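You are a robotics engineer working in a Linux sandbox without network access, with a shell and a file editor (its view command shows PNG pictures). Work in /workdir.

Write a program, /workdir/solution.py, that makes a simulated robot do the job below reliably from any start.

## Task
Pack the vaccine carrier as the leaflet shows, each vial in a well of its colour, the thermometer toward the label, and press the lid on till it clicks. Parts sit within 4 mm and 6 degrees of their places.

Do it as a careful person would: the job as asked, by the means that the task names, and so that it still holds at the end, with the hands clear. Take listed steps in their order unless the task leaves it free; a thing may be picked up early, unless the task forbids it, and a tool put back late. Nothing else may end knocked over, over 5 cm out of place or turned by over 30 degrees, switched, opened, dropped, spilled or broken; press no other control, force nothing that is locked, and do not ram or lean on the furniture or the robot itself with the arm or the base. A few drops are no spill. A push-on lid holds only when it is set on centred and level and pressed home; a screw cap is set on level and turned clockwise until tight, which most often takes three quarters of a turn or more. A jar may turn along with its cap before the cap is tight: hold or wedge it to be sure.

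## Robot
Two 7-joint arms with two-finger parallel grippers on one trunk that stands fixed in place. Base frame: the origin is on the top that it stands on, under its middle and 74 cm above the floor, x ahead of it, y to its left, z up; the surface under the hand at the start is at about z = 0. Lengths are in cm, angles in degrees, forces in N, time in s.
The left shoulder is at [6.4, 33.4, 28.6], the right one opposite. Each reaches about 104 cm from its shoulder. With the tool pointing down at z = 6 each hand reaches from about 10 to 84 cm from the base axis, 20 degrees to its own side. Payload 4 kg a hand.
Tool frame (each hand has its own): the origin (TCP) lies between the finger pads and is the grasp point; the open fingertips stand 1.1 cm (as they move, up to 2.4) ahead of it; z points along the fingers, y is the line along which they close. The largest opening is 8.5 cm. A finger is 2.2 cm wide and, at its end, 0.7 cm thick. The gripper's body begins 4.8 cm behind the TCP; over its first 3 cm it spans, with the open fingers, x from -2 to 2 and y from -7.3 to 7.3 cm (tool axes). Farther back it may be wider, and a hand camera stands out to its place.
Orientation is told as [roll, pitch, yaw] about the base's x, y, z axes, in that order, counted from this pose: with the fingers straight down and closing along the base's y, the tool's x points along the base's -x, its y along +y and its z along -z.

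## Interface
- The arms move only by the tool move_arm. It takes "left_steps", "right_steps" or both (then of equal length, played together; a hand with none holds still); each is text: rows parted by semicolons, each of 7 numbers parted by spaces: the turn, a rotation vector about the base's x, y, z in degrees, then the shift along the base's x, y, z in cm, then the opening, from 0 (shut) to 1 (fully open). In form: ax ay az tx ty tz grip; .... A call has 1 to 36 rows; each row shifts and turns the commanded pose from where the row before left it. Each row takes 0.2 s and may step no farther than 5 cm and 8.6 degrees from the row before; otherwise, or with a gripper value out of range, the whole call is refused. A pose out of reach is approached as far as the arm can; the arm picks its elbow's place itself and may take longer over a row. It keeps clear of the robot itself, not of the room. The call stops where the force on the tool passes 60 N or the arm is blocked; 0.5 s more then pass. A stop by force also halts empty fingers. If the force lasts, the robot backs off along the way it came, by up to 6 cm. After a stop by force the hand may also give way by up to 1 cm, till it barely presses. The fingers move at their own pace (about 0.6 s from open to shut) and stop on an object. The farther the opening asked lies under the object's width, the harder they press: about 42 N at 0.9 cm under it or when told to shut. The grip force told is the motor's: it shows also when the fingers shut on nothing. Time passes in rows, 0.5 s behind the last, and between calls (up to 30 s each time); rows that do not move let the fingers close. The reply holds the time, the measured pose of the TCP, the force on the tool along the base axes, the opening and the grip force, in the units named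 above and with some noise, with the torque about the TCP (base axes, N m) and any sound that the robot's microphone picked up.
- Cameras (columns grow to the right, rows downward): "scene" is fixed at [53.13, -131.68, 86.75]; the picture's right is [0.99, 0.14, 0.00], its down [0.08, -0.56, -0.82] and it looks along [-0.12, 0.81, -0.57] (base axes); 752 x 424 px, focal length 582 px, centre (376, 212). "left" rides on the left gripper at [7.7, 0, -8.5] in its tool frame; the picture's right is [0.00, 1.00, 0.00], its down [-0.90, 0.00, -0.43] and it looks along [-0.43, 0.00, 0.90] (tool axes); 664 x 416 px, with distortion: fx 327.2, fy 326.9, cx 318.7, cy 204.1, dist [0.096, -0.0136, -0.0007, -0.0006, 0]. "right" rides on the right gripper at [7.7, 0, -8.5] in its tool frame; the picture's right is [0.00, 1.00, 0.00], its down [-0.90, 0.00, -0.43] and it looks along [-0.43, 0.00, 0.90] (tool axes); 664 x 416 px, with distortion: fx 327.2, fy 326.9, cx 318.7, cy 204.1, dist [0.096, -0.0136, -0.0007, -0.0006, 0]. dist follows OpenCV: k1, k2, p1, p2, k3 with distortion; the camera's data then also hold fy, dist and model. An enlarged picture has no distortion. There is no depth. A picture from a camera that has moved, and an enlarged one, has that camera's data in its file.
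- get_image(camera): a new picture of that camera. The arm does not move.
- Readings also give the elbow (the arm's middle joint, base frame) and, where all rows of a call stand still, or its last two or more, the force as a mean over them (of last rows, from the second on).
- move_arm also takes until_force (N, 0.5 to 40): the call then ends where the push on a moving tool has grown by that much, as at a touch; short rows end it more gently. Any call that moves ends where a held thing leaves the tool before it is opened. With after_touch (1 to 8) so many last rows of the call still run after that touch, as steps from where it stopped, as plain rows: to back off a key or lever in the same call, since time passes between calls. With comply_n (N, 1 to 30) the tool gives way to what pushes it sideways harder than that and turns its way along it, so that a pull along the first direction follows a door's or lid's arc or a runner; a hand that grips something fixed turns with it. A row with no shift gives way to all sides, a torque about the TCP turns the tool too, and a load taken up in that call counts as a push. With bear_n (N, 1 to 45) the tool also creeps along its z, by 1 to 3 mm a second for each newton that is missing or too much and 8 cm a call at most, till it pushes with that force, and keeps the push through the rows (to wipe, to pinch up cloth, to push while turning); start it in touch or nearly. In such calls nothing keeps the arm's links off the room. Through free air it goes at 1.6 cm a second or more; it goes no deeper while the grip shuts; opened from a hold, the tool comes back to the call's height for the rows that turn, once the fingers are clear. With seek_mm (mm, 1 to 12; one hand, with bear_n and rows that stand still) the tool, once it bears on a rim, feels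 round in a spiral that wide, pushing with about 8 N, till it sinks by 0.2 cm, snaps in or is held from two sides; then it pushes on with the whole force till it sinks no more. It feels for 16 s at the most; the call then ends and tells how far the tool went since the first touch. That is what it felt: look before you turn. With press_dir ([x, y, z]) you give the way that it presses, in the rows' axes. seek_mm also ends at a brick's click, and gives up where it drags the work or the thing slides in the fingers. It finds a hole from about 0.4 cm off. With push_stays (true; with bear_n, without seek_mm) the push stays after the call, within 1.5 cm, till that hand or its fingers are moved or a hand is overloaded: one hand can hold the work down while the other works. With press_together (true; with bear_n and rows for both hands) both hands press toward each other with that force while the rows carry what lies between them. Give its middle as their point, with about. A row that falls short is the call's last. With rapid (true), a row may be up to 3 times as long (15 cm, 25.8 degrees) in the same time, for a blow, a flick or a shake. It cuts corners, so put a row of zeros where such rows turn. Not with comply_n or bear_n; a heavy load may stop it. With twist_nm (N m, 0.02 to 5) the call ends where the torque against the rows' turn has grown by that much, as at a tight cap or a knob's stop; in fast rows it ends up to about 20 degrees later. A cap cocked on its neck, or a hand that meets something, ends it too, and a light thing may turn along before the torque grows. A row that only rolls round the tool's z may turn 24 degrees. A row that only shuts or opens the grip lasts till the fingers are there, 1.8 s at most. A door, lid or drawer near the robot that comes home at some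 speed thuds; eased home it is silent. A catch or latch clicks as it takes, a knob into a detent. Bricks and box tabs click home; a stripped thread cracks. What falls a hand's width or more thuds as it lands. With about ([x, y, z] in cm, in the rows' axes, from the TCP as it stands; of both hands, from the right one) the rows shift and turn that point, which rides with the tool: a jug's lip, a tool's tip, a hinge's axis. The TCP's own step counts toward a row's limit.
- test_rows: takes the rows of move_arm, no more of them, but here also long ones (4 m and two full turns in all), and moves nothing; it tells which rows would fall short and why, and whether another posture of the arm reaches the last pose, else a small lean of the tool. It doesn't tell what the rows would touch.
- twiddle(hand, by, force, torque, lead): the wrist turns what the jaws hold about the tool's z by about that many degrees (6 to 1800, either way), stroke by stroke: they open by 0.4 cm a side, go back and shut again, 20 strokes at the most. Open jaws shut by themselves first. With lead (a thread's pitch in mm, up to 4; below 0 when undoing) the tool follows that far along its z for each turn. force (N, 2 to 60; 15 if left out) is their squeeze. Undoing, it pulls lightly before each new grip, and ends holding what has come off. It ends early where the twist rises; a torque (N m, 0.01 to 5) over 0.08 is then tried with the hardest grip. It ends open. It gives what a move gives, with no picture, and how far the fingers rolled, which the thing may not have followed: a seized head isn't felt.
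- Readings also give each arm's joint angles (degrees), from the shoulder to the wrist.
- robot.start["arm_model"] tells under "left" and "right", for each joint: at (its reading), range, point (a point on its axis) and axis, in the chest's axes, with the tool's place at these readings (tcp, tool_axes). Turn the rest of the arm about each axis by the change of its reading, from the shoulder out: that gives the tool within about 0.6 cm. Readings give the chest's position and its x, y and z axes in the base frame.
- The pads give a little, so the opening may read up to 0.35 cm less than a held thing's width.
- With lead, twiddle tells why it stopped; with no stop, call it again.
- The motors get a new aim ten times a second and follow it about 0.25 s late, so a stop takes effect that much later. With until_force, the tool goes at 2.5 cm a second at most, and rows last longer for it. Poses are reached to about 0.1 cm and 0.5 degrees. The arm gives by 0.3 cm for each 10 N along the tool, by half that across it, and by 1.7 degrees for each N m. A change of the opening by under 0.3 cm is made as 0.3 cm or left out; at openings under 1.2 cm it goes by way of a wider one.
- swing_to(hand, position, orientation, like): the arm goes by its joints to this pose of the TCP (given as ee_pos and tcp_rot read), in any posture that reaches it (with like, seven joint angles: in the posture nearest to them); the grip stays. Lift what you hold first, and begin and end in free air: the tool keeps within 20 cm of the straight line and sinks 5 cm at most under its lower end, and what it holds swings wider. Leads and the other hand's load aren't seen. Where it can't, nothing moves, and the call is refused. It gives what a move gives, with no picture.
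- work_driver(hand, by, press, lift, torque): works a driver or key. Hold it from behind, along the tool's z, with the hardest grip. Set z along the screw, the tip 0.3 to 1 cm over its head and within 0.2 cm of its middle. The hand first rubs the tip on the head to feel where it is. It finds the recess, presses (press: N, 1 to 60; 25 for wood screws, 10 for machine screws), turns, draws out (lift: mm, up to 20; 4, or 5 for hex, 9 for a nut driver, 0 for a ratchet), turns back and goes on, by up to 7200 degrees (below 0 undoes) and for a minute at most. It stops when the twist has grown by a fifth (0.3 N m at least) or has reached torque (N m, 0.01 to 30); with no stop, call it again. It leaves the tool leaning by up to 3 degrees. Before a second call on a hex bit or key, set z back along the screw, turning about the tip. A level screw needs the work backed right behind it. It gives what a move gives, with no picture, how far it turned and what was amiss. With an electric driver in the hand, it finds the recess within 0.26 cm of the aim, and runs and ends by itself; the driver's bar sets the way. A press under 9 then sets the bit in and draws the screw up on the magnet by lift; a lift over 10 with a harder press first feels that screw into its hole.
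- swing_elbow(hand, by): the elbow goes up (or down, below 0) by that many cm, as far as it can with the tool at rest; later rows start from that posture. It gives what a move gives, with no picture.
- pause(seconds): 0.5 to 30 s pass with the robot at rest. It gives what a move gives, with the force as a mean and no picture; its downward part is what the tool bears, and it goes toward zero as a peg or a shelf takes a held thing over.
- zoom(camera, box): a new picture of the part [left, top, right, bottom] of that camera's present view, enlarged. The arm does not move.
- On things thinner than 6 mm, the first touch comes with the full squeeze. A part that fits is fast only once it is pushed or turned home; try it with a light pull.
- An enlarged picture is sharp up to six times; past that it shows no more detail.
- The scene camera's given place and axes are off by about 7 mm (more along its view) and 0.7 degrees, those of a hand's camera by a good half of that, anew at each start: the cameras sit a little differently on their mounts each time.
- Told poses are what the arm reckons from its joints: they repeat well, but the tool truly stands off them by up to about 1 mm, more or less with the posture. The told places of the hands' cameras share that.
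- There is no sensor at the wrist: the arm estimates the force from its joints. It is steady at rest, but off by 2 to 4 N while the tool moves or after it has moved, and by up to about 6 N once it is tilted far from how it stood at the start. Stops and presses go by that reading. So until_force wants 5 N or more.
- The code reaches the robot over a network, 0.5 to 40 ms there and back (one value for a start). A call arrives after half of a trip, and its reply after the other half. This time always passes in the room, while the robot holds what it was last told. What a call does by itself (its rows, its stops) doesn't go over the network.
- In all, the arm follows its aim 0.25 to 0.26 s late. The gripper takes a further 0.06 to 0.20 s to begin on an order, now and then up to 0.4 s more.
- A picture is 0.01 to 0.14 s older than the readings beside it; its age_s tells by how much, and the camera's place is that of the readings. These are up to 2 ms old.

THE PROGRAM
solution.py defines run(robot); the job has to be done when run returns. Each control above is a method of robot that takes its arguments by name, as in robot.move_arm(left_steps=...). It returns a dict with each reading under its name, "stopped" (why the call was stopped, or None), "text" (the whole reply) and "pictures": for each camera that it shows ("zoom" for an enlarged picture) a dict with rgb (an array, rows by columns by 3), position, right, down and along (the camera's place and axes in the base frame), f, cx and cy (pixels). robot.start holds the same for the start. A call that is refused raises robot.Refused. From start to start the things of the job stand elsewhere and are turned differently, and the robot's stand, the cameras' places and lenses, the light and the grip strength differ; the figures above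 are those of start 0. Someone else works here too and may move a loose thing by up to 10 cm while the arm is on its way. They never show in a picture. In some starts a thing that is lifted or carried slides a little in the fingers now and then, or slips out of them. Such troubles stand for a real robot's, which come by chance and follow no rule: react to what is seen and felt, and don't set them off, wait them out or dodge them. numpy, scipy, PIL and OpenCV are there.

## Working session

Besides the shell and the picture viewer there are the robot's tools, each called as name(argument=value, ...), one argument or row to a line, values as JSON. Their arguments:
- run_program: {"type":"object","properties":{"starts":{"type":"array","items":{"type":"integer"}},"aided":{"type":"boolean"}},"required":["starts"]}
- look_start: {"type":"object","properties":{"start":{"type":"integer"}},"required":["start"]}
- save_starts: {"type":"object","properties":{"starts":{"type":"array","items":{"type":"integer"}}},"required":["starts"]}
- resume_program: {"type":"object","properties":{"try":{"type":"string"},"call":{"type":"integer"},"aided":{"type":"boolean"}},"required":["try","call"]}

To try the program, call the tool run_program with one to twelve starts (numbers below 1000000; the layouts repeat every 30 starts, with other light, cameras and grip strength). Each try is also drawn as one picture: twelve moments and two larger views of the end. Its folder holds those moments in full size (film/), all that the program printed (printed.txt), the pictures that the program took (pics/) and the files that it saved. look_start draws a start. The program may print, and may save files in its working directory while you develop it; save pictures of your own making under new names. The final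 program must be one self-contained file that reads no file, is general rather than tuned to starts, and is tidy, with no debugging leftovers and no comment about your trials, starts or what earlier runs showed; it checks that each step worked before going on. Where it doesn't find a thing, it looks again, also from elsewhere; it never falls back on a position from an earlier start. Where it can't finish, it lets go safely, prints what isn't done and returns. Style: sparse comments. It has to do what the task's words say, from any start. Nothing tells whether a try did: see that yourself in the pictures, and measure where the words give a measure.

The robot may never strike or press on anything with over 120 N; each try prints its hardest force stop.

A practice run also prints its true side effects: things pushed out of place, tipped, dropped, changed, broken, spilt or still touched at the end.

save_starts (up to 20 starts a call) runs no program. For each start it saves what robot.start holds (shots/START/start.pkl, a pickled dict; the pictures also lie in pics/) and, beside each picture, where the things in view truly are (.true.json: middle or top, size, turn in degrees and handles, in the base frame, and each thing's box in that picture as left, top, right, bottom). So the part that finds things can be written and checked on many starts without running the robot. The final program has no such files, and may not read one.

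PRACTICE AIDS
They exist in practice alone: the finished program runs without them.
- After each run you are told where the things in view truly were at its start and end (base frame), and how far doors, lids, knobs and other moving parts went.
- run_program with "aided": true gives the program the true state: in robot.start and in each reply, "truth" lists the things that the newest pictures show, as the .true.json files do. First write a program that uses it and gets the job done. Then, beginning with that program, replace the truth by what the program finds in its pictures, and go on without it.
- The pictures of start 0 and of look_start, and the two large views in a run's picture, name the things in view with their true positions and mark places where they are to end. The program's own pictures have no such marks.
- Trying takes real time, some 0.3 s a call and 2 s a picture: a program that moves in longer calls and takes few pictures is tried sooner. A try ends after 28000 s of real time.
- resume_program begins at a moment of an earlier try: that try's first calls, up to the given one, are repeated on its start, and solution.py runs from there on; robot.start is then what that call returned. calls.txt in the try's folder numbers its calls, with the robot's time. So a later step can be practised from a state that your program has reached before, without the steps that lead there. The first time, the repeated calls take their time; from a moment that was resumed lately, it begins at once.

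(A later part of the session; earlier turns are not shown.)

```bash
cd /workdir/dev; cat b_vision.py c_things.py
```

```text
# ---------------------------------------------------------------- seeing

def ramp(x, low, high):
    return np.clip((x - low) / (high - low), 0, 1)


def colour_maps(rgb, table):
    """How much each pixel looks like each paint, judged against the colour of the table."""
    level = np.log(rgb / table + 0.03)
    red, blue = level[..., 0] - level[..., 1] + 0.04, level[..., 2] - level[..., 1] - 0.05
    return {
        'ice': ramp(-red, 0.04, 0.15) * ramp(blue, -0.1, -0.03) * ramp(-blue, -0.36, -0.24) * ramp(level[..., 2], -1.2, -0.9),
        'blue': ramp(blue, 0.18, 0.38) * ramp(-red, 0.05, 0.2),
        'red': ramp(red, 0.25, 0.65),
        'green': ramp(np.minimum(-red, -blue), 0.1, 0.32),
        'yellow': ramp(-blue, 0.2, 0.5) * ramp(red, -0.2, -0.05) * ramp(-red, -0.55, -0.4),
        'light': level.min(2) / 0.5,
        'dark': -np.clip(level.max(2), -0.9, 0.1) / 0.4}


def sample(image, pixels):
    return cv2.remap(image, pixels.astype(np.float32), None, cv2.INTER_LINEAR, borderValue=0)


def commonest(pixels):
    colour = np.median(pixels, axis=0)
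    for share in (0.4, 0.25, 0.15):
        off = np.abs(np.log((pixels + 1) / colour)).max(1)
        colour = np.median(pixels[off <= max(share, np.percentile(off, 10))], axis=0)
    return colour.astype(np.float32)


class View:
    def __init__(self, picture, arm):
        self.arm, self.tool, self.raw = arm, arm.pose, picture['rgb']
        self.focal = np.array([picture['f'], picture.get('fy', picture['f'])])
        self.centre = np.array([picture['cx'], picture['cy']]) - 0.5
        self.dist = np.array(picture.get('dist', np.zeros(5)), float)
        self.rgb = cv2.GaussianBlur(self.raw.astype(np.float32), (0, 0), 0.7)
        if arm.table_colour is None:
            arm.table_colour = commonest(self.rgb[:280:4, ::4].reshape(-1, 3))
        self.paint = colour_maps(self.rgb, arm.table_colour)
        self.clear = np.ones(self.raw.shape[:2], np.float32)
        for quad in finger_hulls(arm.width):
            corners = self.project(carry(self.tool, quad)).astype(np.int32)
            cv2.fillConvexPoly(self.clear, cv2.convexHull(corners), 0)
        self.clear = cv2.erode(self.clear, np.ones((5, 5) if arm.calibrated else (25, 25), np.uint8))

    @property
    def pose(self):
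        return self.tool @ self.arm.lens @ self.arm.mount

    @property
    def eye(self):
        return self.pose[:3, 3]

    def project(self, points):
        q = carry(inv(self.pose), points)
        x, y = np.moveaxis(np.clip(q[..., :2] / np.maximum(q[..., 2:], 1e-3), -1.6, 1.6), -1, 0)
        k1, k2, p1, p2, k3 = self.dist
        r = x * x + y * y
        gain = 1 + r * (k1 + r * (k2 + r * k3))
        bent = [x * gain + 2 * p1 * x * y + p2 * (r + 2 * x * x), y * gain + p1 * (r + 2 * y * y) + 2 * p2 * x * y]
        return np.stack(bent, -1) * self.focal + self.centre

    def rays(self, pixels):
        flat = cv2.undistortPoints(((pixels - self.centre) / self.focal)[:, None], np.eye(3), self.dist)[:, 0]
        return unit(np.column_stack([flat, np.ones(len(flat))]) @ self.pose[:3, :3].T)

    def shows(self, points, solids=()):
        shown = sample(self.clear, self.project(points)[None])[0] > 0.99
        solids = [s for s in solids if not s.hole]
        if solids:
            shown &= hits(solids, self.eye, unit(points - self.eye)).min(0) > np.linalg.norm(points - self.eye, axis=1) - 0.6
        return shown

    def bounds(self, shape, points, out, others):
        """At which of these outline points the shape's colour is to be seen ending."""
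        others = [s for s in others if s is not shape and not s.hole]
        if not others:
            return np.ones(len(points), bool)
        rays = unit(np.vstack([points - 0.1 * out, points + 0.25 * out]) - self.eye)
        inside, outside = np.split(hits([shape, *others], self.eye, rays), 2, axis=1)
        alike = np.array([s.colour == shape.colour for s in others])
        depth = np.linalg.norm(points - self.eye, axis=1)
        covered = inside[1:][~alike].min(0, initial=np.inf) < np.minimum(inside[0], depth) - 0.05
        behind = outside[1:].min(0)
        merged = np.isinf(behind) if shape.hole else alike[outside[1:].argmin(0)] & np.isfinite(behind)
        return ~covered & ~merged & (behind > depth - 0.6)

    def outline(self, shape):
        """Points along the block's silhouette, and unit vectors that point out of it."""
        cloud = shape.hull()
        q = carry(inv(self.pose), cloud)
        flat = self.focal * q[:, :2] / np.maximum(q[:, 2:], 1.0)
        ring = cv2.convexHull(flat.astype(np.float32), returnPoints=False).ravel()
        ring = np.append(ring, ring[0])
        length = np.cumsum([0, *np.linalg.norm(np.diff(flat[ring], axis=0), axis=1) + 1e-6])
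        count = int(np.clip(length[-1] / 4, 16, 160))
        at = np.interp((np.arange(count) + 0.5) / count * length[-1], length, np.arange(len(ring)))
        a, b = cloud[ring[at.astype(int)]], cloud[ring[at.astype(int) + 1]]
        out = unit(np.cross(unit(a - self.eye), unit(b - a)))
        out *= np.sign(out @ (self.eye - shape.pose[:3, 3]))[:, None]
        return a + (at % 1)[:, None] * (b - a), out

    def likeness(self, shape, pixels, inner):
        """How much the pixels look like the shape. A dark face is told from shadows by its own tone."""
        if shape.colour != 'dark':
            return sample(self.paint[shape.colour], pixels)
        tone = sample(self.rgb, inner[None])[0]
        tone = (tone + np.median(tone, axis=0)) / 2
        off = np.abs(np.log((sample(self.rgb, pixels) + 5) / (tone[:, None] + 5))).max(2)
        return np.exp(-(off / 0.2) ** 2) * ramp(sample(self.paint['dark'], inner[None]).T, 0.1, 0.5)

    def edges(self, shapes, solids, reach):
        """For the visible outline points of the coloured shapes: point, outward direction, cm to
        the nearest fitting edge in the picture (NaN for none) and pixels per cm."""
        found = [np.zeros((0, 8))]
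        for shape in (s for s in shapes if s.colour):
            points, out = self.outline(shape)
            shown = self.shows(points)
            if shown.any():
                shown &= self.bounds(shape, points, out, [*shapes, *solids])
            if not shown.any():
                continue
            points, out = points[shown], out[shown]
            at = self.project(points)
            step = (self.project(points + 0.01 * out) - at) / 0.01
            scale = np.linalg.norm(step, axis=1)
            span = max(3, int(reach * np.median(scale)))
            offsets = np.arange(-span - 2, span + 2.1, 0.5)
            pixels = at[:, None] + offsets[:, None] * unit(step)[:, None]
            paint, clear = self.likeness(shape, pixels, self.project(points - 1.3 * out)), sample(self.clear, pixels) > 0.99
            drop = (paint[:, :-8] - paint[:, 8:]) * (-1 if shape.hole else 1) * clear[:, :-8] * clear[:, 8:]
            slope = np.linalg.norm(gaussian_filter1d(sample(self.rgb, pixels), 1.0, axis=1, order=1), axis=2)
            before, peak, after = slope[:, 3:-5], slope[:, 4:-4], slope[:, 5:-3]
            merit = np.minimum(drop, 0.8) * (peak >= np.maximum(before, after)) * peak ** 0.3 * (drop > 0.3)
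            best = (merit / (1 + (offsets[4:-4] / span) ** 2)).argmax(1)
            pick = np.arange(len(best)), best
            bend = np.minimum(before[pick] - 2 * peak[pick] + after[pick], -1e-6)
            gap = (offsets[4 + best] + 0.25 * (before[pick] - after[pick]) / bend) / scale
            found.append(np.column_stack([points, out, np.where(merit[pick] > 0, gap, np.nan), scale]))
        return np.vstack(found)


def twist(x):
    return shift(*x[:3]) @ turn(*x[3:])


def leverage(edges, frame):
    """How far each outline point moves outward for a unit twist in this frame."""
    points, out = carry(inv(frame), edges[:, :3]), edges[:, 3:6] @ frame[:3, :3]
    return np.hstack([out, np.radians(np.cross(points, out))])


def solve(rows, edges, so_far, doubt, reach):
    """The robust least-squares step that closes the gaps; `doubt` is the spread of each unknown."""
    good = ~np.isnan(edges[:, 6])
    rows, gap, scale = rows[good], edges[good, 6], edges[good, 7]
    stiffness, step = 1 / np.square(np.maximum(doubt, 1e-5)), np.zeros(len(doubt))
    for share in (1.0, 0.6, 0.4, 0.25, 0.25):
        miss = (gap - rows @ step) * scale / np.maximum(0.7, share * reach * scale)
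        weighted = rows.T * (scale / (1 + miss ** 2)) ** 2
        step = np.linalg.solve(weighted @ rows + np.diag(stiffness), weighted @ gap - stiffness * so_far)
    return step


def agreeing(edges):
    return np.abs(edges[:, 6] * edges[:, 7]) < np.maximum(1.3, 0.06 * edges[:, 7])


@dataclass
class Fit:
    pose: np.ndarray
    seen: np.ndarray
    agreed: np.ndarray

    @property
    def support(self):
        return self.agreed.sum() / max(self.seen.sum(), 12)


REACHES = (1.2, 0.8, 0.5, 0.25, 0.12, 0.1)


def fit(shapes, pose, views, doubt, solids=(), frame=None, reaches=REACHES):
    """Moves the shapes, by twists in `frame`, until their outlines lie on the pictures' edges."""
    frame = pose if frame is None else frame
    x, T = np.zeros(6), pose
    for reach in reaches:
        edges = np.vstack([view.edges(placed(shapes, T), solids, reach) for view in views])
        x += solve(leverage(edges, frame @ shift(*x[:3])), edges, x, np.array(doubt), reach)
        T = frame @ twist(x) @ inv(frame) @ pose
    last = [view.edges(placed(shapes, T), solids, 0.1) for view in views]
    return Fit(T, np.array([len(e) for e in last]), np.array([agreeing(e).sum() for e in last]))


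def calibrate(arm, shapes, pose, views, solids):
    """Finds how the camera truly sits on the hand from views of one standing thing."""
    x, doubt = np.zeros(12), np.array([3, 3, 0, 0, 0, 10, 0.4, 0.4, 0.4, 0.7, 0.7, 0.7])
    for reach in REACHES:
        edges = [view.edges(placed(shapes, pose @ twist(x[:6])), solids, reach) for view in views]
        rows = np.vstack([np.hstack([leverage(e, pose @ shift(*x[:3])), -leverage(e, view.pose)]) for e, view in zip(edges, views)])
        x += solve(rows, np.vstack(edges), x, doubt, reach)
        arm.mount = twist(x[6:])
    return fit(shapes, pose @ twist(x[:6]), views, STANDING, solids, reaches=REACHES[-2:])


STANDING = (3, 3, 0, 0, 0, 20)
CELL = 0.4


def stencil(shape, size):
    """Weights that answer to the block's footprint against the strip around it."""
    corners = (shape.hull()[:, :2] / CELL + size // 2) * 16
    inside = cv2.fillConvexPoly(np.zeros((size, size), np.uint8), cv2.convexHull(corners.astype(np.int32)), 1, shift=4)
    around = cv2.dilate(inside, cv2.getStructuringElement(cv2.MORPH_ELLIPSE, (5, 5))) - inside
    return (inside / inside.sum() - around / around.sum()).astype(np.float32) * (-1 if shape.hole else 1)


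def likely_places(shapes, views, middle, radius, yaws, count):
    """Where, and how turned, these shapes would best explain the colours in all the pictures."""
    shapes = [s for s in shapes if s.colour]
    ticks = np.arange(-radius, radius, CELL)
    x, y = np.meshgrid(middle[0] + ticks, middle[1] + ticks)
    plans = []
    for shape in shapes:
        level = np.stack([x, y, np.full_like(x, middle[2] + shape.hull()[:, 2].max())], -1)
        layers = sum(sample(np.dstack([np.clip(v.paint[shape.colour], 0, 1) * v.clear, v.clear]), v.project(level)) for v in views)
        plans.append(layers[..., 0] / (layers[..., 1] + 0.3))
    size = 2 * int(max(np.linalg.norm(s.hull()[:, :2], axis=1).max() for s in shapes) / CELL + 4) + 1
    scores = np.array([sum(cv2.filter2D(plan, -1, stencil(s.moved(turn(z=yaw)), size)) for s, plan in zip(shapes, plans))
                       for yaw in yaws]) / len(shapes)
    best, places = scores.max(0), []
    while len(places) < count and best.max() > 0.08:
        row, column = np.unravel_index(best.argmax(), best.shape)
        places.append(shift(x[row, column], y[row, column], middle[2]) @ turn(z=yaws[scores[:, row, column].argmax()]))
        cv2.circle(best, (int(column), int(row)), 5, 0, -1)
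    return places


def landmarks(views):
    """Points of printed detail, placed in space by matching them between pictures."""
    sift, matcher, marked, points = cv2.SIFT_create(900), cv2.BFMatcher(), [], [np.zeros((0, 3))]
    for view in views:
        keys, marks = sift.detectAndCompute(cv2.cvtColor(view.raw, cv2.COLOR_RGB2GRAY), view.clear.astype(np.uint8))
        if len(keys) > 2:
            marked.append((view.eye, view.rays(np.array([k.pt for k in keys])), marks))
    for (p, rays_p, marks_p), (q, rays_q, marks_q) in itertools.combinations(marked, 2):
        pairs = [(m.queryIdx, m.trainIdx) for m, n in matcher.knnMatch(marks_p, marks_q, k=2) if m.distance < 0.8 * n.distance]
        if pairs:
            u, v = rays_p[[i for i, _ in pairs]], rays_q[[j for _, j in pairs]]
            across = np.cross(u, v)
            sine = np.linalg.norm(across, axis=1) + 1e-9
            depth = (np.cross(q - p, v) * across).sum(1) / sine ** 2
            points.append((p + depth[:, None] * u)[(np.abs(across @ (q - p)) < 0.25 * sine) & (sine > 0.12) & (depth > 10)])
    return np.vstack(points)


# ---------------------------------------------------------------- the things

def four(*blocks):
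    return [b.moved(turn(z=90 * k)) for k in range(4) for b in blocks]


def vial(colour):
    return [cylinder(1.07, 4.6, 5.0, colour=colour), cylinder(1.22, 2.22, 3.1, colour=colour),
            cylinder(1.18, 0, 3.6), cylinder(1.0, 3.6, 4.6)]


CARRIER = [block(18.6, 18.6, 8.7, 9.7, colour='blue', hole=True), block(17, 17, 0, 2.0),
           *four(block(20.4, 2.1, 0, 8.7, y=9.4), block(18.6, 1.0, 8.7, 9.7, y=8.8), block(3, 3, 2, 9.7, 6.85, 6.85))]
PACK = [block(10.5, 2.82, 0, 9.53, corner=0.53, edge=0.53, colour='ice'), cylinder(0.84, 9.58, 9.6, colour='ice', hole=True)]
INSERT = [*(cylinder(1.52, 0.35, 2.15, x, y, colour='red' if x < 0 else 'green') for x in (-2.7, 2.7) for y in (-2.7, 2.7)),
          block(1.85, 3.35, 2.1, 2.2, y=-3.1, colour='light'), block(1.8, 3.3, 0.4, 2.1, y=-3.1),
          block(10, 10, 0, 0.35, corner=2.2), cylinder(0.45, 0.4, 5.8), cylinder(0.7, 5.8, 7.2)]
THERMOMETER = [block(2.72, 1.21, 0, 6.8, corner=0.18, edge=0.18, colour='yellow')]
FOAM = [block(10.2, 10.2, 1.58, 1.6, corner=0.1, colour='dark'), block(10.0, 10.0, 0, 1.5), block(1.8, 1.8, 1.6, 3.4)]
LID = [block(10.93, 1.58, 7.8, 9.2, corner=0.4, edge=0.4, colour='blue'),
       *(block(1.4, 1.6, 6.2, 8.2, x, corner=0.3, colour='blue') for x in (-4.72, 4.72)),
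       block(21.08, 21.08, 5.4, 6.2, corner=1.55, edge=0.4, colour='light'), block(20.8, 20.8, 0, 5.4, corner=1.5)]


@dataclass
class Grip:
    height: float
    lean: float = 0.0
    aside: float = 0.0      # from the thing's middle, along its length
    short: float = 0.0      # how far above the seat the ice packs stop a hand with this grip


@dataclass(eq=False)
class Kind:
    name: str
    shapes: list
    count: int
    period: int             # the turn after which it looks the same
    width: float            # across the part that is gripped
    facing: int             # the step between the ways that the hand can face it
    grips: list             # best first
    shut_to: float = 0.0

    def __post_init__(self):
        self.skin = np.vstack([[s.pose[:3, 3], *s.skin()] for s in self.shapes if not s.hole])
        self.height = self.skin[:, 2].max()

    def grasp(self, grip, facing):
        return turn(z=facing) @ shift(grip.aside, 0, grip.height) @ tool(0, grip.lean) @ shift(z=0.8 - tip_depth(self.width))


def leaning(height, leans=(0, 12, -12, 22, -22, 33, -33), aside=0.0):
    """Grips whose lowest fingertip corner stays at one height."""
    return [Grip(height + 1.1 * np.sin(np.radians(abs(a))) + 0.8 * np.cos(np.radians(a)) - 0.8, a, aside) for a in leans]


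PACK_GRIPS = leaning(8.75) + leaning(8.75, (0, 12, 22, 33, 45), 3.0) + leaning(8.75, (0, -12, -22, -33, -45), -3.0)
VIAL_GRIPS = [Grip(3.7, 27), Grip(4.2, 19, short=0.85), Grip(4.2, -19, short=0.85), Grip(4.4, 10, short=1.0),
              Grip(4.4, -10, short=1.0), Grip(4.6, short=1.15), Grip(4.4, -30), Grip(4.4, -38), Grip(4.4, -45)]
carrier = Kind('carrier', CARRIER, 1, 90, 0, 0, [])
ice_pack = Kind('ice pack', PACK, 4, 180, 2.8, 180, PACK_GRIPS)
insert = Kind('vial insert', INSERT, 1, 360, 1.4, 15, leaning(6.4))
vaccine = Kind('vaccine vial', vial('red'), 2, 15, 2.3, 15, VIAL_GRIPS)
diluent = Kind('diluent vial', vial('green'), 2, 15, 2.3, 15, VIAL_GRIPS)
thermometer = Kind('thermometer', THERMOMETER, 1, 180, 1.2, 180, leaning(6.1))
foam = Kind('foam pad', FOAM, 1, 90, 1.8, 90, leaning(2.8), shut_to=1.55)
lid = Kind('lid', LID, 1, 180, 1.6, 180, [Grip(7.3)])


@dataclass(eq=False)
class Seat:
    kind: Kind
    holder: Kind
    pose: np.ndarray


# The leaflet's steps. The carrier's label and the insert's pocket both face their own -y.
STEPS = [[Seat(ice_pack, carrier, turn(z=90 * k) @ shift(0, 6.85, 2.0)) for k in range(4)],
         [Seat(insert, carrier, shift(z=2.0))],
         [Seat(kind, insert, shift(x, y, 0.4)) for kind, x in ((vaccine, -2.7), (diluent, 2.7)) for y in (-2.7, 2.7)],
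         [Seat(thermometer, insert, shift(0, -3.1, 0.4) @ turn(z=90))],
         [Seat(foam, carrier, shift(z=9.7))],
         [Seat(lid, carrier, shift(z=8.7))]]


@dataclass(eq=False)
class Thing:
    kind: Kind
    pose: np.ndarray
    regripped: bool = False

    @property
    def solids(self):
        return placed(self.kind.shapes, self.pose)

    def fit(self, views, solids, doubt=STANDING, **options):
        if self.kind.period <= 15:
            doubt = (*doubt[:5], 0)
        return fit(self.kind.shapes, self.pose, views, doubt, solids, **options)
```

```bash
cd /workdir/dev; cat d_table.py e_plan.py
```

```text
# ---------------------------------------------------------------- the table

WORKSPACE = (35.0, -12.0, 0.0), 50.0
SURROUNDINGS = 60.0


def find(kind, views, solids, wanted, around):
    """The best-supported places around this pose at which things of the kind stand free of the solids."""
    shapes = [s for s in kind.shapes if s.colour != 'light']
    guesses = likely_places(shapes, views, around[:3, 3], SURROUNDINGS, range(0, kind.period, 15 if kind.period <= 15 else 10), 30)
    guesses = [T for T in guesses if spread(T, around) < SURROUNDINGS and clearance(carry(T, kind.skin), solids, 0) > -1.5][:wanted + 4]
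    fits = [Thing(kind, T).fit(views, solids, (3, 3, 0.4, 0, 0, 20), reaches=(2.0, 1.5, *REACHES)) for T in guesses]
    found = []
    for best in sorted(fits, key=lambda f: -f.agreed.sum() / (f.seen.sum() + 30)):
        witnesses = ((best.agreed >= 8) & (best.agreed >= best.seen / 2)).sum()
        taken = [*solids, *(s for thing in found for s in thing.solids)]
        if (len(found) < wanted and witnesses >= 2 and best.support > 0.42 and abs(best.pose[2, 3]) < 1
                and clearance(carry(best.pose, kind.skin), taken, 0) > -0.45):
            found.append(Thing(kind, best.pose))
            log('   found', kind.name, best.pose[:3, 3], best.support, witnesses)  #D
        elif best.support > 0.35 and clearance(carry(best.pose, kind.skin), taken, 0) > -0.45: log('   passed over', kind.name, best.pose[:3, 3], best.support, witnesses)  #D
    return found


def leaflet_in(points):
    """The landmarks on the one steep plane that rises above the things, and a block behind them."""
    high = points[(points[:, 2] > 12) & (points[:, 2] < 40)]
    if len(high) < 12:
        return np.zeros((0, 3)), []
    a, b, c = high[np.random.default_rng(0).integers(len(high), size=(3, 400))]
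    normals = unit(np.cross(b - a, c - a))
    near = np.abs(high @ normals.T - (a * normals).sum(1)) < 0.4
    steep = (np.abs(normals[:, 2]) > 0.15) & (np.abs(normals[:, 2]) < 0.8)
    face = high[near[:, (near.sum(0) * steep).argmax()]]
    face = face[(np.linalg.norm(face[:, None] - face, axis=2) < 6).sum(1) > 3]
    if len(face) < 10:
        return np.zeros((0, 3)), []
    normal = np.linalg.svd(face - face.mean(0), full_matrices=False)[2][2]
    normal *= np.sign(normal[2])
    frame = shift(*face.mean(0)) @ turn(z=heading(normal)) @ turn(y=np.degrees(np.arccos(normal[2])))
    up, along, _ = carry(inv(frame), face).T
    head, foot = up.min() - 2.5, frame[2, 3] / -frame[2, 0]
    # The end nearer to the robot is the one that is seen well.
    middle = along.min() + 21.2 if frame[:2, 1] @ frame[:2, 3] > 0 else along.max() - 21.2
    return face, [block(foot - head, 46, -3, 0, (foot + head) / 2, middle).moved(frame)]


def redness(pose, views, solids):
    """How red the wall on the -y side of a carrier at this pose looks where it can be seen."""
    wall = carry(pose, [[x, -10.6, z] for x in np.linspace(-6, 6, 13) for z in np.linspace(2.5, 6.5, 9)])
    seen = [0.0]
    for view in views:
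        shown = view.shows(wall, solids)
        if unit(view.eye - wall.mean(0)) @ pose[:3, 1] < -0.12 and shown.mean() > 0.4:
            seen.append(sample(view.paint['red'], view.project(wall[shown])[None]).mean())
    return max(seen)


class Table:
    """What is known of the things and of what stands around them."""

    def __init__(self, arms):
        self.fixtures = MAST + [b for arm in arms for b in arm.base]
        self.landmarks = np.array([arm.shoulder for arm in arms])
        self.leaflet, self.packed, self.loose, self.vacated, self.fence = [], [], [], [], None

    def solids(self, *without):
        return self.fixtures + self.leaflet + [s for t in self.packed + self.loose if t not in without for s in t.solids]

    def holder(self, kind):
        return next(t for t in self.packed if t.kind is kind)

    def place_of(self, seat):
        return self.holder(seat.holder).pose @ seat.pose

    def move_carrier(self, pose):
        change = pose @ inv(self.holder(carrier).pose)
        for thing in self.packed:
            thing.pose = change @ thing.pose

    def track_carrier(self, views, in_hand=()):
        pose = self.holder(carrier).pose
        shapes = [s.moved(inv(pose)) for thing in self.packed for s in thing.solids]
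        best = fit(shapes, pose, views, (1, 1, 0, 0, 0, 5), self.solids(*self.packed) + list(in_hand), reaches=REACHES[1:])
        log('   carrier', (inv(pose) @ best.pose)[:2, 3], rotvec(inv(pose) @ best.pose)[2], best.support, best.agreed)  #D
        if best.support < 0.4:
            return False
        self.move_carrier(best.pose)
        return True

    def take_stock(self, views):
        """Finds the loose things anew and returns the kinds of which some were not found."""
        if not self.leaflet:
            face, self.leaflet = leaflet_in(landmarks(views))
            self.landmarks = np.vstack([self.landmarks, face])
        self.loose, missing = [], []
        for kind in (lid, ice_pack, insert, foam, thermometer, vaccine, diluent):
            wanted = kind.count - sum(t.kind is kind for t in self.packed)
            found = find(kind, views, self.solids(), wanted, self.holder(carrier).pose) if wanted else []
            self.loose += found
            if len(found) < wanted:
                missing.append(kind)
        self.landmarks = np.vstack([self.landmarks, *(t.pose[:3, 3] for t in self.loose + self.packed)])
        self.fence = ConvexHull(self.landmarks[:, :2]).equations
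        return missing

    def overreach(self, points):
        """How far these points stand out of the area that is known to be free of walls."""
        if self.fence is None:
            return 0.0
        return max(0.0, (points[:, :2] @ self.fence[:, :2].T + self.fence[:, 2]).max() - 7)


# ---------------------------------------------------------------- planning

CRUISE = 24.0
FINGER_ROOM = 1.6
SNUG = -0.25                # the hand's model is a little larger than the hand


@dataclass
class Plan:
    merit: float
    arm: Arm
    thing: Thing
    grip: Grip
    grasp: np.ndarray
    seat: Seat = None
    in_seat: np.ndarray = None


def entry(T):
    """Where the hand begins its way down to this pose: straight above it, unless it leans far."""
    return at_height(T @ shift(z=-15 * (tilt_of(T @ DOWN) > 28)), CRUISE)


def ease(table, arms, T, opening, obstacles, least):
    """For each arm that can come down to this pose, how comfortably it does so."""
    poses = [T, shift(z=3) @ T, shift(z=6) @ T, *straight(shift(z=6) @ T, entry(T), 9)]
    slack = {arm: min(arm.slack(poses[0]), arm.slack(poses[-1])) for arm in arms}
    if max(slack.values()) < 2:
        return {}
    room = 2.5
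    for pose in poses:
        room = clearance(carry(pose, hand_points(opening)), obstacles, room)
        if room < least:
            return {}
    hand = carry(T, hand_points(opening))
    merit = -2.0 / (room - least + 0.3) + 0.3 * clearance(hand, table.leaflet, 5.0) - 0.25 * table.overreach(hand)
    return {arm: merit + 0.08 * min(s, 18) for arm, s in slack.items() if s >= 2 and hand[:, 2].min() > 1}


def plans(table, arms, things, seats):
    """The ways to bring one of the things to one of the seats, best first. A plan without a seat
    only takes a thing out of a tight spot, so that it can be gripped anew."""
    ways = []
    for kind in dict.fromkeys(thing.kind for thing in things):
        for rank, grip in enumerate(kind.grips):
            grasps, puts = {facing: kind.grasp(grip, facing) for facing in range(0, 360, kind.facing)}, []
            for seat, (facing, G) in itertools.product([s for s in seats if s.kind is kind], grasps.items()):
                eases = ease(table, arms, shift(z=grip.short) @ table.place_of(seat) @ G, kind.width, table.solids(), SNUG)
                puts += [(seat, facing, arm, 0.5 * (merit - grip.short) - 0.2 * rank) for arm, merit in eases.items()]
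            for thing, (facing, G) in itertools.product([t for t in things if t.kind is kind], grasps.items()):
                for arm, merit in ease(table, arms, thing.pose @ G, kind.width + FINGER_ROOM, table.solids(thing), 0.0).items():
                    merit += 3.0 * (arm.side == 'right')
                    ways += [Plan(merit + more, arm, thing, grip, G, seat, turn(z=final - facing))
                             for seat, final, by, more in puts if by is arm and (final - facing) % kind.period == 0]
                    if table.vacated and not thing.regripped:
                        ways.append(Plan(merit - 5.0 - 0.1 * rank, arm, thing, grip, G))
    return sorted(ways, key=lambda plan: -plan.merit)


def resting_place(table, arm, thing, in_hand):
    """The roomiest pose, among the places that things have left, at which the held thing can be set down."""
    def comfort(pose):
        room = clearance(carry(pose, thing.kind.skin), table.solids(), 10.0)
        eases = ease(table, [arm], pose @ inv(in_hand), thing.kind.width + 1, table.solids(), 0.0)
        return eases[arm] + 0.4 * room if eases and room > 1 else -np.inf

    others = [spot @ turn(z=a) for spot in table.vacated for a in range(0, 360, 30) if thing.kind is not lid]
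    return max([thing.pose, *others], key=comfort)


def way(table, arm, A, B, points):
    """The path from A to B that best keeps the points, given in the tool's frame, clear; None if none does."""
    obstacles = table.solids()

    def strain(path):
        room = min(clearance(carry(T, points), obstacles, 2.5) for T in path)
        return (np.inf if room < least else 2.5 - room + 0.4 * max(0, 2 - min(arm.slack(T) for T in path))
                + 0.3 * max(table.overreach(carry(T, points)) for T in path))

    def options():
        direct = arm.route(A, B)
        yield direct
        yield from (arm.route(A, B, turning) for turning in ((0.5, 1), (0, 0.5)))
        middle, aside = direct[len(direct) // 2], unit(np.cross(B[:3, 3] - A[:3, 3], [0, 0, 1]))
        for up, out in ((0, 12), (0, -12), (14, 0), (14, 12), (14, -12)):
            via = shift(*(out * aside + [0, 0, up])) @ middle
            yield arm.route(A, via) + arm.route(via, B)
        for hub in (carry(thing.pose, [0, 0, 30]) for thing in table.packed[:1]):
            first, second = (shift(*(hub - T[:3, 3])) @ T for T in (A, B))
            yield arm.route(A, first) + arm.route(first, second) + arm.route(second, B)

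    least = min(0.5, *(clearance(carry(T, points), obstacles) - 0.3 for T in (A, B)))
    unavoidable, tried = strain([A, B]), []
    for path in options():
        tried.append((strain(path) + 0.1 * len(tried), path))
        if tried[-1][0] < unavoidable + 0.1 * len(tried) + 0.1:
            break
    cost, path = min(tried, key=lambda option: option[0])
    log('   way', len(tried), unavoidable, [round(float(t[0]), 1) for t in tried]) if cost > 1.2 else 0  #D
    return path if cost < unavoidable + 4 else None


def vantage(table, arm, point, distance, bearing, lean):
    """A pose from which the hand's camera looks at the point, from near this bearing, or None."""
    for offset in (0, 15, -15, 30, -30, 45, -45):
        T = shift(*point) @ tool(bearing + 180 + offset, lean) @ shift(*-carry(arm.lens, [0, 0, distance]))
        if arm.slack(T) > 4 and clearance(carry(T, hand_points(FULL_OPENING)), table.solids()) > 3:
            return T
    return None
```

```bash
cd /workdir/dev; cat f_job.py z_dev.py build.py sm.py sl.py t_exp3.py h.py
```

```text
# ---------------------------------------------------------------- the job

REST_BEARING = {'left': -55, 'right': -10}
SWEEPS = {'right': ((25, 10), (-15, 12), (-15, 34), (10, 42), (35, 36), (65, 26), (65, 5)),
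          'left': ((-55, 10), (-75, 25), (-45, 30), (-30, 5))}
NUDGES = ((0, 0), (0, 0), (0.12, 0), (-0.12, 0), (0, 0.12), (0, -0.12))


class Job:
    def __init__(self, robot):
        self.arm, self.idle = Arm(robot, 'right'), Arm(robot, 'left')
        self.table = Table([self.arm, self.idle])
        self.open_seats = [list(step) for step in STEPS]
        self.held, self.in_hand, self.setbacks = None, None, 0

    def must(self, stopped=None):
        """Raises a setback if the held thing is gone or the move was stopped."""
        if self.held and (self.arm.dropped or self.arm.width < self.held.kind.width - 0.6):
            name, self.held = self.held.kind.name, None
            log('   dropped at', self.arm.pose[:3, 3], self.arm.heard[-300:].split('heard')[1:])  #D
            raise Setback(f'the {name} slipped out of the fingers')
        if stopped:
            raise Setback(f'the {self.arm.side} arm was stopped: {stopped}')

    def travel(self, T):
        arm = self.arm
        points = hand_points(arm.opening)
        if self.held:
            points = np.vstack([points, carry(self.in_hand, self.held.kind.skin)])
        path = way(self.table, arm, arm.pose, T, points)
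        self.must(arm.follow(path) if path else 'there is no free way')

    def withdraw(self):
        """Leaves for cruising height by the way that the hand came."""
        pose = self.arm.pose
        if pose[2, 3] < CRUISE - 0.5:
            up = at_height(pose, min(pose[2, 3] + 6, CRUISE))
            self.must(self.arm.follow(straight(pose, up, 2.0) + straight(up, entry(pose), 3.0)))

    def get_ready(self):
        for arm in (self.arm, self.idle):
            home = arm.polar(REST_BEARING[arm.side], 34, 42, 100 if arm.sign * arm.joints[6] < 0 else 260)
            arm.line(at_height(arm.pose, 42))
            arm.line(shift(*(home[:3, 3] - arm.pose[:3, 3])) @ arm.pose)
            self.must(arm.swing(home))
        self.arm, self.idle = self.idle, self.arm
        self.change_arms(wake=False)

    def change_arms(self, wake=True):
        """Folds the working arm up out of the way and takes the other one."""
        self.withdraw()
        self.travel(self.arm.polar(REST_BEARING[self.arm.side], 36, 36))
        self.must(self.arm.swing(self.arm.polar(REST_BEARING[self.arm.side], 18, 63, 180, 80)))
        self.arm, self.idle = self.idle, self.arm
        if wake:
            self.must(self.arm.swing(self.arm.polar(REST_BEARING[self.arm.side], 36, 36)))
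            if not self.arm.calibrated:
                self.study_carrier([])

    def views_from(self, poses):
        self.arm.opening = FULL_OPENING
        views = []
        for T in poses:
            self.travel(T)
            views.append(self.arm.look())
        return views

    def views_of(self, point, distance, bearings, lean):
        poses = [vantage(self.table, self.arm, point, distance, bearing, lean) for bearing in bearings]
        return self.views_from(sorted((T for T in poses if T is not None), key=lambda T: self.arm.posture(T)[4]))

    def sweep(self, turned=0):
        return self.views_from([self.arm.polar(bearing + turned, 28, 40, 180, outward - abs(turned) / 2)
                                for bearing, outward in SWEEPS[self.arm.side]])

    def study_carrier(self, views):
        """Looks at the carrier from all sides, which also calibrates the hand's camera."""
        table, arm = self.table, self.arm
        pose = table.holder(carrier).pose
        top, away = carry(pose, [0, 0, 9]), heading(pose[:3, 3] - arm.shoulder)
        views = views + self.views_of(top, 44, heading(pose[:3, 0]) + np.arange(0, 360, 90), -10)
        views += self.views_of(top, 27, (away + 90, away - 90), 10)
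        shapes = [s.moved(inv(pose)) for thing in table.packed for s in thing.solids]
        best = calibrate(arm, shapes, pose, views, table.solids(*table.packed))
        log('calibrated', arm.side, best.pose[:3, 3], best.support, arm.mount[:3, 3], rotvec(arm.mount))  #D
        if best.support < 0.4:
            raise Setback('the carrier is not where it seemed to be')
        arm.calibrated = True
        table.move_carrier(best.pose)
        return views

    def find_carrier(self, views):
        table = self.table
        places = likely_places(CARRIER, views, *WORKSPACE, range(0, 90, 6), 3)
        if not places:
            raise Setback('the carrier is not to be seen')
        pose = max((fit(CARRIER, T, views, STANDING, reaches=(2.0, *REACHES)) for T in places), key=lambda f: f.agreed.sum()).pose
        if table.packed:
            old = table.holder(carrier).pose
            table.move_carrier(min((pose @ turn(z=a) for a in range(0, 360, 90)), key=lambda T: apart(T, old)[1]))
            return self.study_carrier(views)
        table.packed = [Thing(carrier, pose)]
        try:
            views = self.study_carrier(views)
            sides = [table.holder(carrier).pose @ turn(z=a) for a in range(0, 360, 90)]
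            reds = [redness(side, views, table.solids()) for side in sides]
            log('label', np.array(reds))  #D
            if max(reds) < 0.06:
                raise Setback("the carrier's label is not to be seen")
        except Setback:
            table.packed = []
            raise
        table.move_carrier(sides[np.argmax(reds)])
        return views

    def survey(self):
        """Finds the carrier and everything that is still to be packed."""
        table = self.table
        self.withdraw()
        if self.arm.side == 'left':
            self.change_arms()
        table.loose, views = [], self.sweep()
        if not (table.packed and table.track_carrier(views)):
            views = self.find_carrier(views)
        if table.take_stock(views):
            views += self.sweep(turned=-15)
            if table.take_stock(views):
                self.change_arms()
                table.take_stock(views + self.sweep())
        log('stock', [(t.kind.name, *t.pose[:3, 3].round(1).tolist()) for t in table.loose], len(table.leaflet))  #D

    def feasible(self, plan):
        arm, table, thing = self.arm, self.table, plan.thing
        arm.opening = thing.kind.width + FINGER_ROOM
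        points, pick = hand_points(arm.opening), thing.pose @ plan.grasp
        legs = [way(table, arm, arm.pose, entry(pick), points), [pick]]
        if plan.seat:
            put = shift(z=plan.grip.short) @ table.place_of(plan.seat) @ plan.in_seat @ plan.grasp
            points = np.vstack([points, carry(inv(plan.grasp), thing.kind.skin)])
            legs += [[entry(pick)], way(table, arm, entry(pick), entry(put), points), [put]]
        return all(legs) and arm.reaches([T for leg in legs for T in leg[::-4][::-1]])

    def choose(self, seats):
        """The best plan that the arm can carry out."""
        table = self.table
        things = [t for t in table.loose if t.kind in {seat.kind for seat in seats}]
        if not things:
            raise Setback(f'no {seats[0].kind.name} is to be seen')
        ways = plans(table, [self.arm, self.idle], things, seats)
        for side in dict.fromkeys(plan.arm.side for plan in ways):
            if side != self.arm.side:
                self.change_arms()
            for plan in [plan for plan in ways if plan.arm is self.arm][:25]:
                if self.feasible(plan):
                    log('== plan', plan.thing.kind.name, plan.thing.pose[:3, 3], side, plan.merit, ways.index(plan), 'lean', plan.grip.lean, plan.grip.aside, '' if plan.seat else 'STAGE')  #D
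                    return plan
        raise Setback(f'the {things[0].kind.name} cannot be reached')

    def sight(self, thing):
        """Checks that the thing and its neighbours still stand where they stood, and refines its pose."""
        table, view = self.table, self.arm.look()
        best = thing.fit([view], table.solids(thing), reaches=REACHES[1:])
        gap, angle = apart(best.pose, thing.pose)
        log('   sight', gap, angle, best.support, best.seen, err(thing.kind, best.pose))  #D
        if best.support < 0.4 or gap > 1.2 or angle > 10:
            raise Setback(f'the {thing.kind.name} has been moved')
        thing.pose = best.pose
        for other in table.loose:
            if other is not thing and spread(other.pose, thing.pose) < 25 and not self.setbacks:
                best = other.fit([view], table.solids(other), reaches=REACHES[1:])
                log('   neighbour', other.kind.name, best.support, best.seen) if best.support < .3 and best.seen[0] > 12 else 0  #D
                if best.seen[0] > 20 and best.support < 0.1:
                    raise Setback(f'the {other.kind.name} has been moved')

    def pick(self, plan):
        arm, table, thing, kind = self.arm, self.table, plan.thing, plan.thing.kind
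        arm.opening = kind.width + FINGER_ROOM
        self.travel(entry(thing.pose @ plan.grasp))
        self.sight(thing)
        above = shift(z=kind.height - plan.grasp[2, 3] + 4.5)
        self.must(arm.line(above @ thing.pose @ plan.grasp, until_force=10))
        self.sight(thing)
        self.must(arm.settle(above @ thing.pose @ plan.grasp))
        self.must(arm.line(thing.pose @ plan.grasp, step=0.5, until_force=8))
        self.must(arm.settle(thing.pose @ plan.grasp, gap=0.08))
        self.must(arm.set_fingers(kind.shut_to))
        log('   grip', arm.width, arm.squeeze)  #D
        if abs(arm.width - kind.width) > 0.45:
            raise Setback(f'the fingers did not close on the {kind.name}')
        shapes = self.gripped_shapes(kind, inv(plan.grasp))
        # Held by its handle, the lid shows no edge that tells its place along the handle.
        doubt = (0.5 * (kind is not lid), 0.5, 0, 0, 0, 5 * (kind.period > 15))
        best = fit(shapes, thing.pose, [arm.look()], doubt, table.solids(thing), reaches=REACHES[1:])
        log('   gripped', (inv(thing.pose @ plan.grasp) @ best.pose @ plan.grasp)[:3, 3], best.support, best.seen, err(kind, best.pose))  #D
        if best.support < 0.3:
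            raise Setback(f'the {kind.name} does not sit well in the fingers')
        table.loose.remove(thing)
        thing.pose = best.pose
        self.held, self.in_hand = thing, inv(arm.pose) @ best.pose
        self.withdraw()

    def gripped_shapes(self, kind, in_hand):
        """Foam narrows along the line on which the fingers close."""
        if kind is not foam:
            return kind.shapes
        scale = 1 + np.abs(in_hand[1, :3]) * (min(self.arm.width + 0.06, kind.width) / kind.width - 1)
        return [replace(s, half=tuple(s.half * scale)) for s in kind.shapes]

    def align(self, plan, loosely):
        """Measures the held thing and its seat in one picture, and returns the tool's pose that unites them."""
        arm, table, thing = self.arm, self.table, self.held
        view, shapes = arm.look(), self.gripped_shapes(thing.kind, self.in_hand)
        pads = arm.pose @ shift(z=tip_depth(arm.width) - 0.8)
        frame = shift(*pads[:3, 3]) @ turn(z=yaw_of(pads))
        spin = 10 if thing.kind is insert else 0.3 * (thing.kind.period > 15)
        doubt = (0.4, 0.2, 1.0, 0.5, 4, spin) if loosely else (0.08, 0.3 if thing.kind is foam else 0.08, 1.0, 0.2, 0.7, spin)
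        free = np.array([thing.kind is not lid, 1, 1, 1, 1, 1])
        best = fit(shapes, arm.pose @ self.in_hand, [view], free * doubt, table.solids(), frame, REACHES[1:])
        if best.support < 0.55:
            wider = fit(shapes, arm.pose @ self.in_hand, [view], free * (0.6, 0.3, 1.5, 2, 10, 2 * spin), table.solids(), frame)
            best = wider if wider.support > best.support + 0.1 else best
        d = inv(frame) @ best.pose @ inv(arm.pose @ self.in_hand) @ frame; log('   in hand', d[:3, 3], rotvec(d), best.support, best.seen, 'w', arm.width, err(thing.kind, best.pose))  #D
        if best.support < 0.3:
            raise Setback(f'the {thing.kind.name} has shifted in the fingers')
        self.in_hand = inv(arm.pose) @ best.pose
        if thing.kind is not lid and not table.track_carrier([view], placed(shapes, best.pose)):
            raise Setback('the carrier has been moved')
        if plan.seat.holder is insert:
            holder = table.holder(insert)
            wells = holder.fit([view], table.solids(holder) + placed(shapes, best.pose), (0.1, 0.1, 0, 0, 0, 1), reaches=REACHES[3:])
            log('   wells', (inv(holder.pose) @ wells.pose)[:2, 3], rotvec(inv(holder.pose) @ wells.pose)[2], wells.support, wells.seen)  #D
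            holder.pose = wells.pose
        return table.place_of(plan.seat) @ plan.in_seat @ inv(self.in_hand)

    def lower(self, goal, beyond, enough):
        """Feels its way down to `beyond` below the goal and tells whether it came within `enough` of it."""
        arm = self.arm
        for force in (6, 9):
            start = at_height(goal, arm.pose[2, 3])
            near = at_height(goal, min(start[2, 3], goal[2, 3] + 2.6))
            arm.follow(straight(start, near, 0.4) + straight(near, shift(z=-beyond) @ goal, 0.18), until_force=force)
            log('   lower', force, arm.pose[2, 3] - goal[2, 3], (arm.pose[:2, 3] - goal[:2, 3]), arm.force, 'w', arm.width)  #D
            self.must()
            if arm.pose[2, 3] - goal[2, 3] < enough:
                return True
        return False

    def put(self, plan):
        arm, table, thing, seat = self.arm, self.table, self.held, plan.seat
        goal = table.place_of(seat) @ plan.in_seat @ inv(self.in_hand)
        self.travel(entry(goal))
        lift = shift(z=(14.2 if thing.kind is lid else 12.8) - table.place_of(seat)[2, 3])
        for attempt, nudge in enumerate(NUDGES):
            self.must(arm.line(lift @ goal, step=2.0) or arm.settle(lift @ goal, gap=0.1))
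            goal = shift(*(table.place_of(seat)[:3, :2] @ nudge)) @ self.align(plan, attempt > 0)
            self.must(arm.settle(lift @ goal, gap=0.025, angle=0.15))
            beyond = 0.15 if thing.kind is foam else 0.8
            if plan.grip.short:
                beyond = min(beyond, goal[2, 3] - (table.place_of(seat) @ plan.grasp)[2, 3] - plan.grip.short)
            if self.lower(goal, max(beyond, -1.15), 1.35 if plan.grip.short else 0.7):
                break
        else:
            raise Setback(f'the {thing.kind.name} does not go into its place')
        if thing.kind is lid:
            self.press_lid()
        thing.pose = table.place_of(seat) @ plan.in_seat
        self.let_go()

    def set_aside(self):
        thing = self.held
        self.withdraw()
        pose = resting_place(self.table, self.arm, thing, self.in_hand)
        log('   aside', pose[:3, 3])  #D
        self.travel(entry(pose @ inv(self.in_hand)))
        self.must(self.arm.line(shift(z=6) @ pose @ inv(self.in_hand), step=2.0))
        if not self.lower(pose @ inv(self.in_hand), 1.5, 1.5):
            raise Setback(f'the {thing.kind.name} cannot be set down')
        thing.pose, thing.regripped = pose, True
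        self.table.loose.append(thing)
        self.let_go()

    def press_lid(self):
        arm = self.arm
        arm.heard = ''
        for force in (32, 40):
            arm.line(shift(z=-2.2) @ arm.pose, step=0.1, until_force=force)
            log('   press', force, arm.pose[:3, 3], arm.force, 'snap' in arm.heard)  #D
            if 'heard: snap' in arm.heard:
                return
        raise Setback('the lid did not click')

    def let_go(self):
        kind, self.held = self.held.kind, None
        self.arm.set_fingers(kind.width + (1.4 if kind in (foam, lid) else 0.6))
        self.must(self.arm.line(self.arm.pose @ shift(z=-3), step=1.0))
        self.withdraw()

    def sits_well(self, thing, seat):
        arm, table = self.arm, self.table
        arm.set_fingers(FULL_OPENING)
        view = arm.look()
        if thing.kind is not lid:
            table.track_carrier([view], thing.solids)
        best = thing.fit([view], table.solids(), (1, 1, 0, 0, 0, 10), reaches=REACHES[1:])
        off = inv(table.place_of(seat)) @ best.pose
        gap, angle = np.linalg.norm(off[:2, 3]), abs(wrap(heading(off[:3, 0]), thing.kind.period)) * (thing.kind.period > 15)
        log('   inspect', off[:2, 3], angle, best.support, best.seen, 'TRUE', err(thing.kind, table.place_of(seat)))  #D
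        if best.support < 0.35:
            raise Setback(f'the {thing.kind.name} is not to be seen in its place')
        thing.pose = best.pose
        return thing.kind is not insert or (gap < 0.28 and angle < 3.5)

    def pack(self, plan):
        table, thing = self.table, plan.thing
        place = shift(*thing.pose[:2, 3])
        for last in (False, False, True):
            self.pick(plan)
            self.put(plan)
            if self.sits_well(thing, plan.seat) or last:
                break
            table.loose.append(thing)
        table.packed.append(thing)
        # Ice packs may have stood in a rack.
        if thing.kind is not ice_pack:
            table.vacated.append(place)

    def free_the_hand(self):
        if self.held:
            self.set_aside()
        elif self.arm.opening < self.arm.width - 0.05 or self.arm.opening < 1.6:
            self.arm.set_fingers(self.arm.width + FINGER_ROOM)
        self.withdraw()

    def work(self):
        self.get_ready()
        for seats in self.open_seats:
            surveyed = bool(self.table.loose)
            while seats:
                try:
                    if not surveyed:
                        self.free_the_hand()
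                        self.survey()
                        surveyed = True
                    plan = self.choose(seats)
                    if plan.seat:
                        self.pack(plan)
                        seats.remove(plan.seat)
                        self.setbacks = 0
                    else:
                        self.pick(plan)
                        self.set_aside()
                except (Setback, self.arm.robot.Refused) as setback:
                    print(f'Setback: {setback}.')
                    log('SETBACK', setback); self.arm.look()  #D
                    self.setbacks, surveyed = self.setbacks + 1, False
                    if self.setbacks > 2:
                        raise


def run(robot):
    job = Job(robot)
    try:
        job.work()
        print('The carrier is packed and its lid has clicked shut.')
    except (Setback, robot.Refused):
        print('Giving up. Not packed:', ', '.join(seat.kind.name for seats in job.open_seats for seat in seats))
        with suppress(Setback, robot.Refused):
            job.free_the_hand()


import pickle, time, traceback, sys
LOG = []
TRUTH = {}
def log(*a):
    with open('log.txt', 'a') as f:
        print(*[np.round(x, 2).tolist() if isinstance(x, np.ndarray) else round(float(x), 2) if isinstance(x, float) else x for x in a], file=f)
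def err(kind, pose):
    ts = [t for t in LOG[-1]['truth'] or [] if kind.name in t['name'] and 'rack' not in t['name']]
    if not ts: return ''
    c = carry(pose, [0, 0, kind.height / 2]); t = min(ts, key=lambda t: np.linalg.norm(c - t['centre']))
    return 'e' + str((c - t['centre']).round(2).tolist() + [round(float(wrap(heading(pose[:3, 0]) - t['yaw'], kind.period)), 1)] * (kind.period > 15)).replace(' ', '')
def _look(self):
    reply = self.robot.get_image(camera=self.side)
    pic = dict(reply['pictures'][self.side]); pic['rgb'] = None
    tag = sys._getframe(1).f_code.co_name
    LOG.append(dict(tag=tag, cam=self.side, pic=pic, png=cv2.imencode('.png', reply['pictures'][self.side]['rgb'])[1], truth=reply.get('truth'), pose=self.pose.copy(), width=self.width, lens=self.lens, mount=self.mount.copy(), table=self.table_colour))
    log('  #%d' % (len(LOG) - 1), tag, 'cpu', time.process_time())
    v = View(reply['pictures'][self.side], self); v.truth = reply.get('truth'); v.entry = LOG[-1]
    return v
Arm.look = _look
_run = run
def run(robot):
    try: _run(robot)
    except Exception:
        log(traceback.format_exc()); raise
    finally: pickle.dump(LOG, open('log.pkl', 'wb'))
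import sys,re
final='--final' in sys.argv
names=[a for a in sys.argv[1:] if not a.startswith('-')] or ['d_table','e_plan','f_job']
parts=['a_core','b_vision','c_things']+names+([] if final else ['z_dev'])
s=''.join(open(f'/workdir/dev/{p}.py').read() for p in parts)
if final: s=''.join(l for l in s.splitlines(True) if not l.rstrip().endswith('#D'))
compile(s,'solution','exec')
open('/workdir/solution.py','w').write(s);print(len(s.splitlines()),'lines')
# summary of logs: sm.py NNN
import sys,glob,re
for d in sorted(glob.glob(f'/workdir/runs/{sys.argv[1]}_*'),key=lambda d:int(d.split('start')[-1])):
    L=open(d+'/log.txt').read().splitlines();out=[];cur='';n=0;last=''
    for l in L:
        if l.startswith('  #'): last=l.split()[0]
        if l.startswith('== plan'):
            cur=l[8:13].strip();n=0
            if ' left ' in l or 'STAGE' in l: out.append(cur+(':L' if ' left ' in l else '')+(':stage' if 'STAGE' in l else ''))
        if l.startswith('   in hand'):
            n+=1
            if n>1: out.append(f'{cur}:retry{last}')
        if l.startswith('SETBACK'): out.append(f'[{l[8:70]} {last}]')
        if l.startswith('   dropped'): out.append(l[3:70])
        if l.startswith('Traceback'): out.append('CRASH '+L[-2])
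        if l.startswith('   press') and ('False' in l): out.append('nosnap')
        m=re.search(r'TRUE e\[(.*)\]',l)
        if m:
            v=[float(x) for x in m[1].split(',')]
            if (v[0]**2+v[1]**2)**.5>.3 or abs(v[2])>.25 or (len(v)>3 and abs(v[3])>3): out.append(f'{cur}:OFF{v}')
    print(d.split('start')[-1],' '.join(out))
import sys,glob,re
for d in sorted(glob.glob(f'/workdir/runs/{sys.argv[1]}_*'),key=lambda d:int(d.split('start')[-1])):
    out=[];sq=''
    for l in open(d+'/log.txt'):
        if l.startswith('== plan'): out.append(' '+l[8:10]);first=True
        if l.startswith('   grip '):
            w,f=l.split()[1:3]
            if out[-1]==' ic': sq=f
            if out[-1]==' fo': out.append(f'({w},{f})')
        m=re.match(r'   in hand \[(.*?)\] \[(.*?)\]',l)
        if m:
            p=[float(x) for x in m[1].split(',')];r=[float(x) for x in m[2].split(',')]
            if max(map(abs,p))>.25 or max(map(abs,r))>1.5: out.append(f'<{p[0]:.1f},{p[1]:.1f},{p[2]:.1f}|{r[1]:.0f},{r[2]:.0f}>')
        if l.startswith('   dropped'): out.append('DROP')
    print(d.split('start')[-1],sq,''.join(out)[:330])

def run(robot):
    robot.start.setdefault('arm_model',{s:{'point':[[0,0,0],[6.4,y,0.05]]} for s,y in(('left',33.4),('right',-33.4))})
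    robot.start['pictures']=robot.get_image(camera='right')['pictures']
    a=Arm(robot,'right');P=shift(25.5,17.5,0)
    a.opening=4
    a.follow(a.route(a.pose,shift(25.5,17.5,24)@tool(250)))
    def tr():
        return min([t for t in robot.get_image(camera='right')['truth'] if 'vial' in t['name']],key=lambda t:spread(tpose(t),a.pose))
    tpose=lambda t:shift(*t['centre'][:2])
    P=tpose(tr())
    for tips in(4.5,4.1,3.8,3.5,3.2,2.9):
        T=P@shift(z=tips)@tool(250)@shift(z=-tip_depth(2.2))
        a.line(T,step=1);a.settle(T);a.set_fingers(0);w=a.width
        a.line(shift(z=3)@T);t=tr();log(tips,w,a.width,t['centre'],t['tilt']);a.line(T,step=.5);a.set_fingers(4)
import os,pickle,types
log=lambda *a:None
for f in('a_core','b_vision','c_things','d_table','e_plan'): exec(compile(open(f'/workdir/dev/{f}.py').read(),f,'exec'))
from mont import mont
def load(run): return pickle.load(open(f'/workdir/runs/{run}/log.pkl','rb'))
def tpose(t): return shift(*t['centre'][:2],t['foot_top_z'][0])@turn(z=t['yaw'])
class FakeArm:
    def __init__(s,table): s.mount=np.eye(4);s.calibrated=True;s.table_colour=table
    def view(s,e):
        if 'pose' not in e:
            r=e['read'];T=shift(*r[e['cam']+'_ee_pos']);T[:3,:3]=Rotation.from_euler('xyz',r[e['cam']+'_tcp_rot'],degrees=True).as_matrix();e['pose']=T@DOWN;e['width']=r[e['cam']+'_grip_width']
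        s.lens=e.get('lens',getattr(s,'lens',inv(e['pose'])@camera_pose(e['pic'])))
        if 'png' in e: e['pic']['rgb']=cv2.imdecode(e['png'],1)
        s.pose=e['pose'];s.width=e['width'];v=View(e['pic'],s);v.e=e;return v
def fake(L,cam='right'):
    a=FakeArm(np.median([np.median(e['pic']['rgb'][:240].reshape(-1,3),0) for e in L if e['cam']==cam and e['tag'] in('survey','carrier')],0).astype(np.float32));return a
def draw(v,shapes,solids=(),zoom=1,reach=.1,crop=None):
    im=v.raw[...,::-1].copy();m=v.clear<.5;im[m]=im[m]//2+np.array([60,0,60],np.uint8)
    im=cv2.resize(im,None,fx=zoom,fy=zoom,interpolation=cv2.INTER_CUBIC)
    E=v.edges(shapes,solids,reach)
    if len(E):
        uv=(v.project(E[:,:3])+.5)*zoom
        for p,ok,g in zip(uv,agreeing(E),E[:,6]): cv2.circle(im,(int(p[0]),int(p[1])),1,(0,255,0) if ok else (0,0,255) if np.isnan(g) else (0,255,255),-1)
        if crop:
            c=((uv.min(0)+uv.max(0))/2).astype(int);h=int(max((uv.max(0)-uv.min(0)).max()/2+10,crop/2))
            im=cv2.resize(cv2.getRectSubPix(im,(2*h,2*h),(float(c[0]),float(c[1]))),(crop,crop),interpolation=cv2.INTER_AREA)
    elif crop: im=cv2.resize(im,(crop,crop))
    return im
SH={'ice pack':PACK,'vial insert':INSERT,'vaccine vial':vial('red'),'diluent vial':vial('green'),'thermometer':THERMOMETER,'foam pad':FOAM,'carrier lid':LID,'vaccine carrier':CARRIER}
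```

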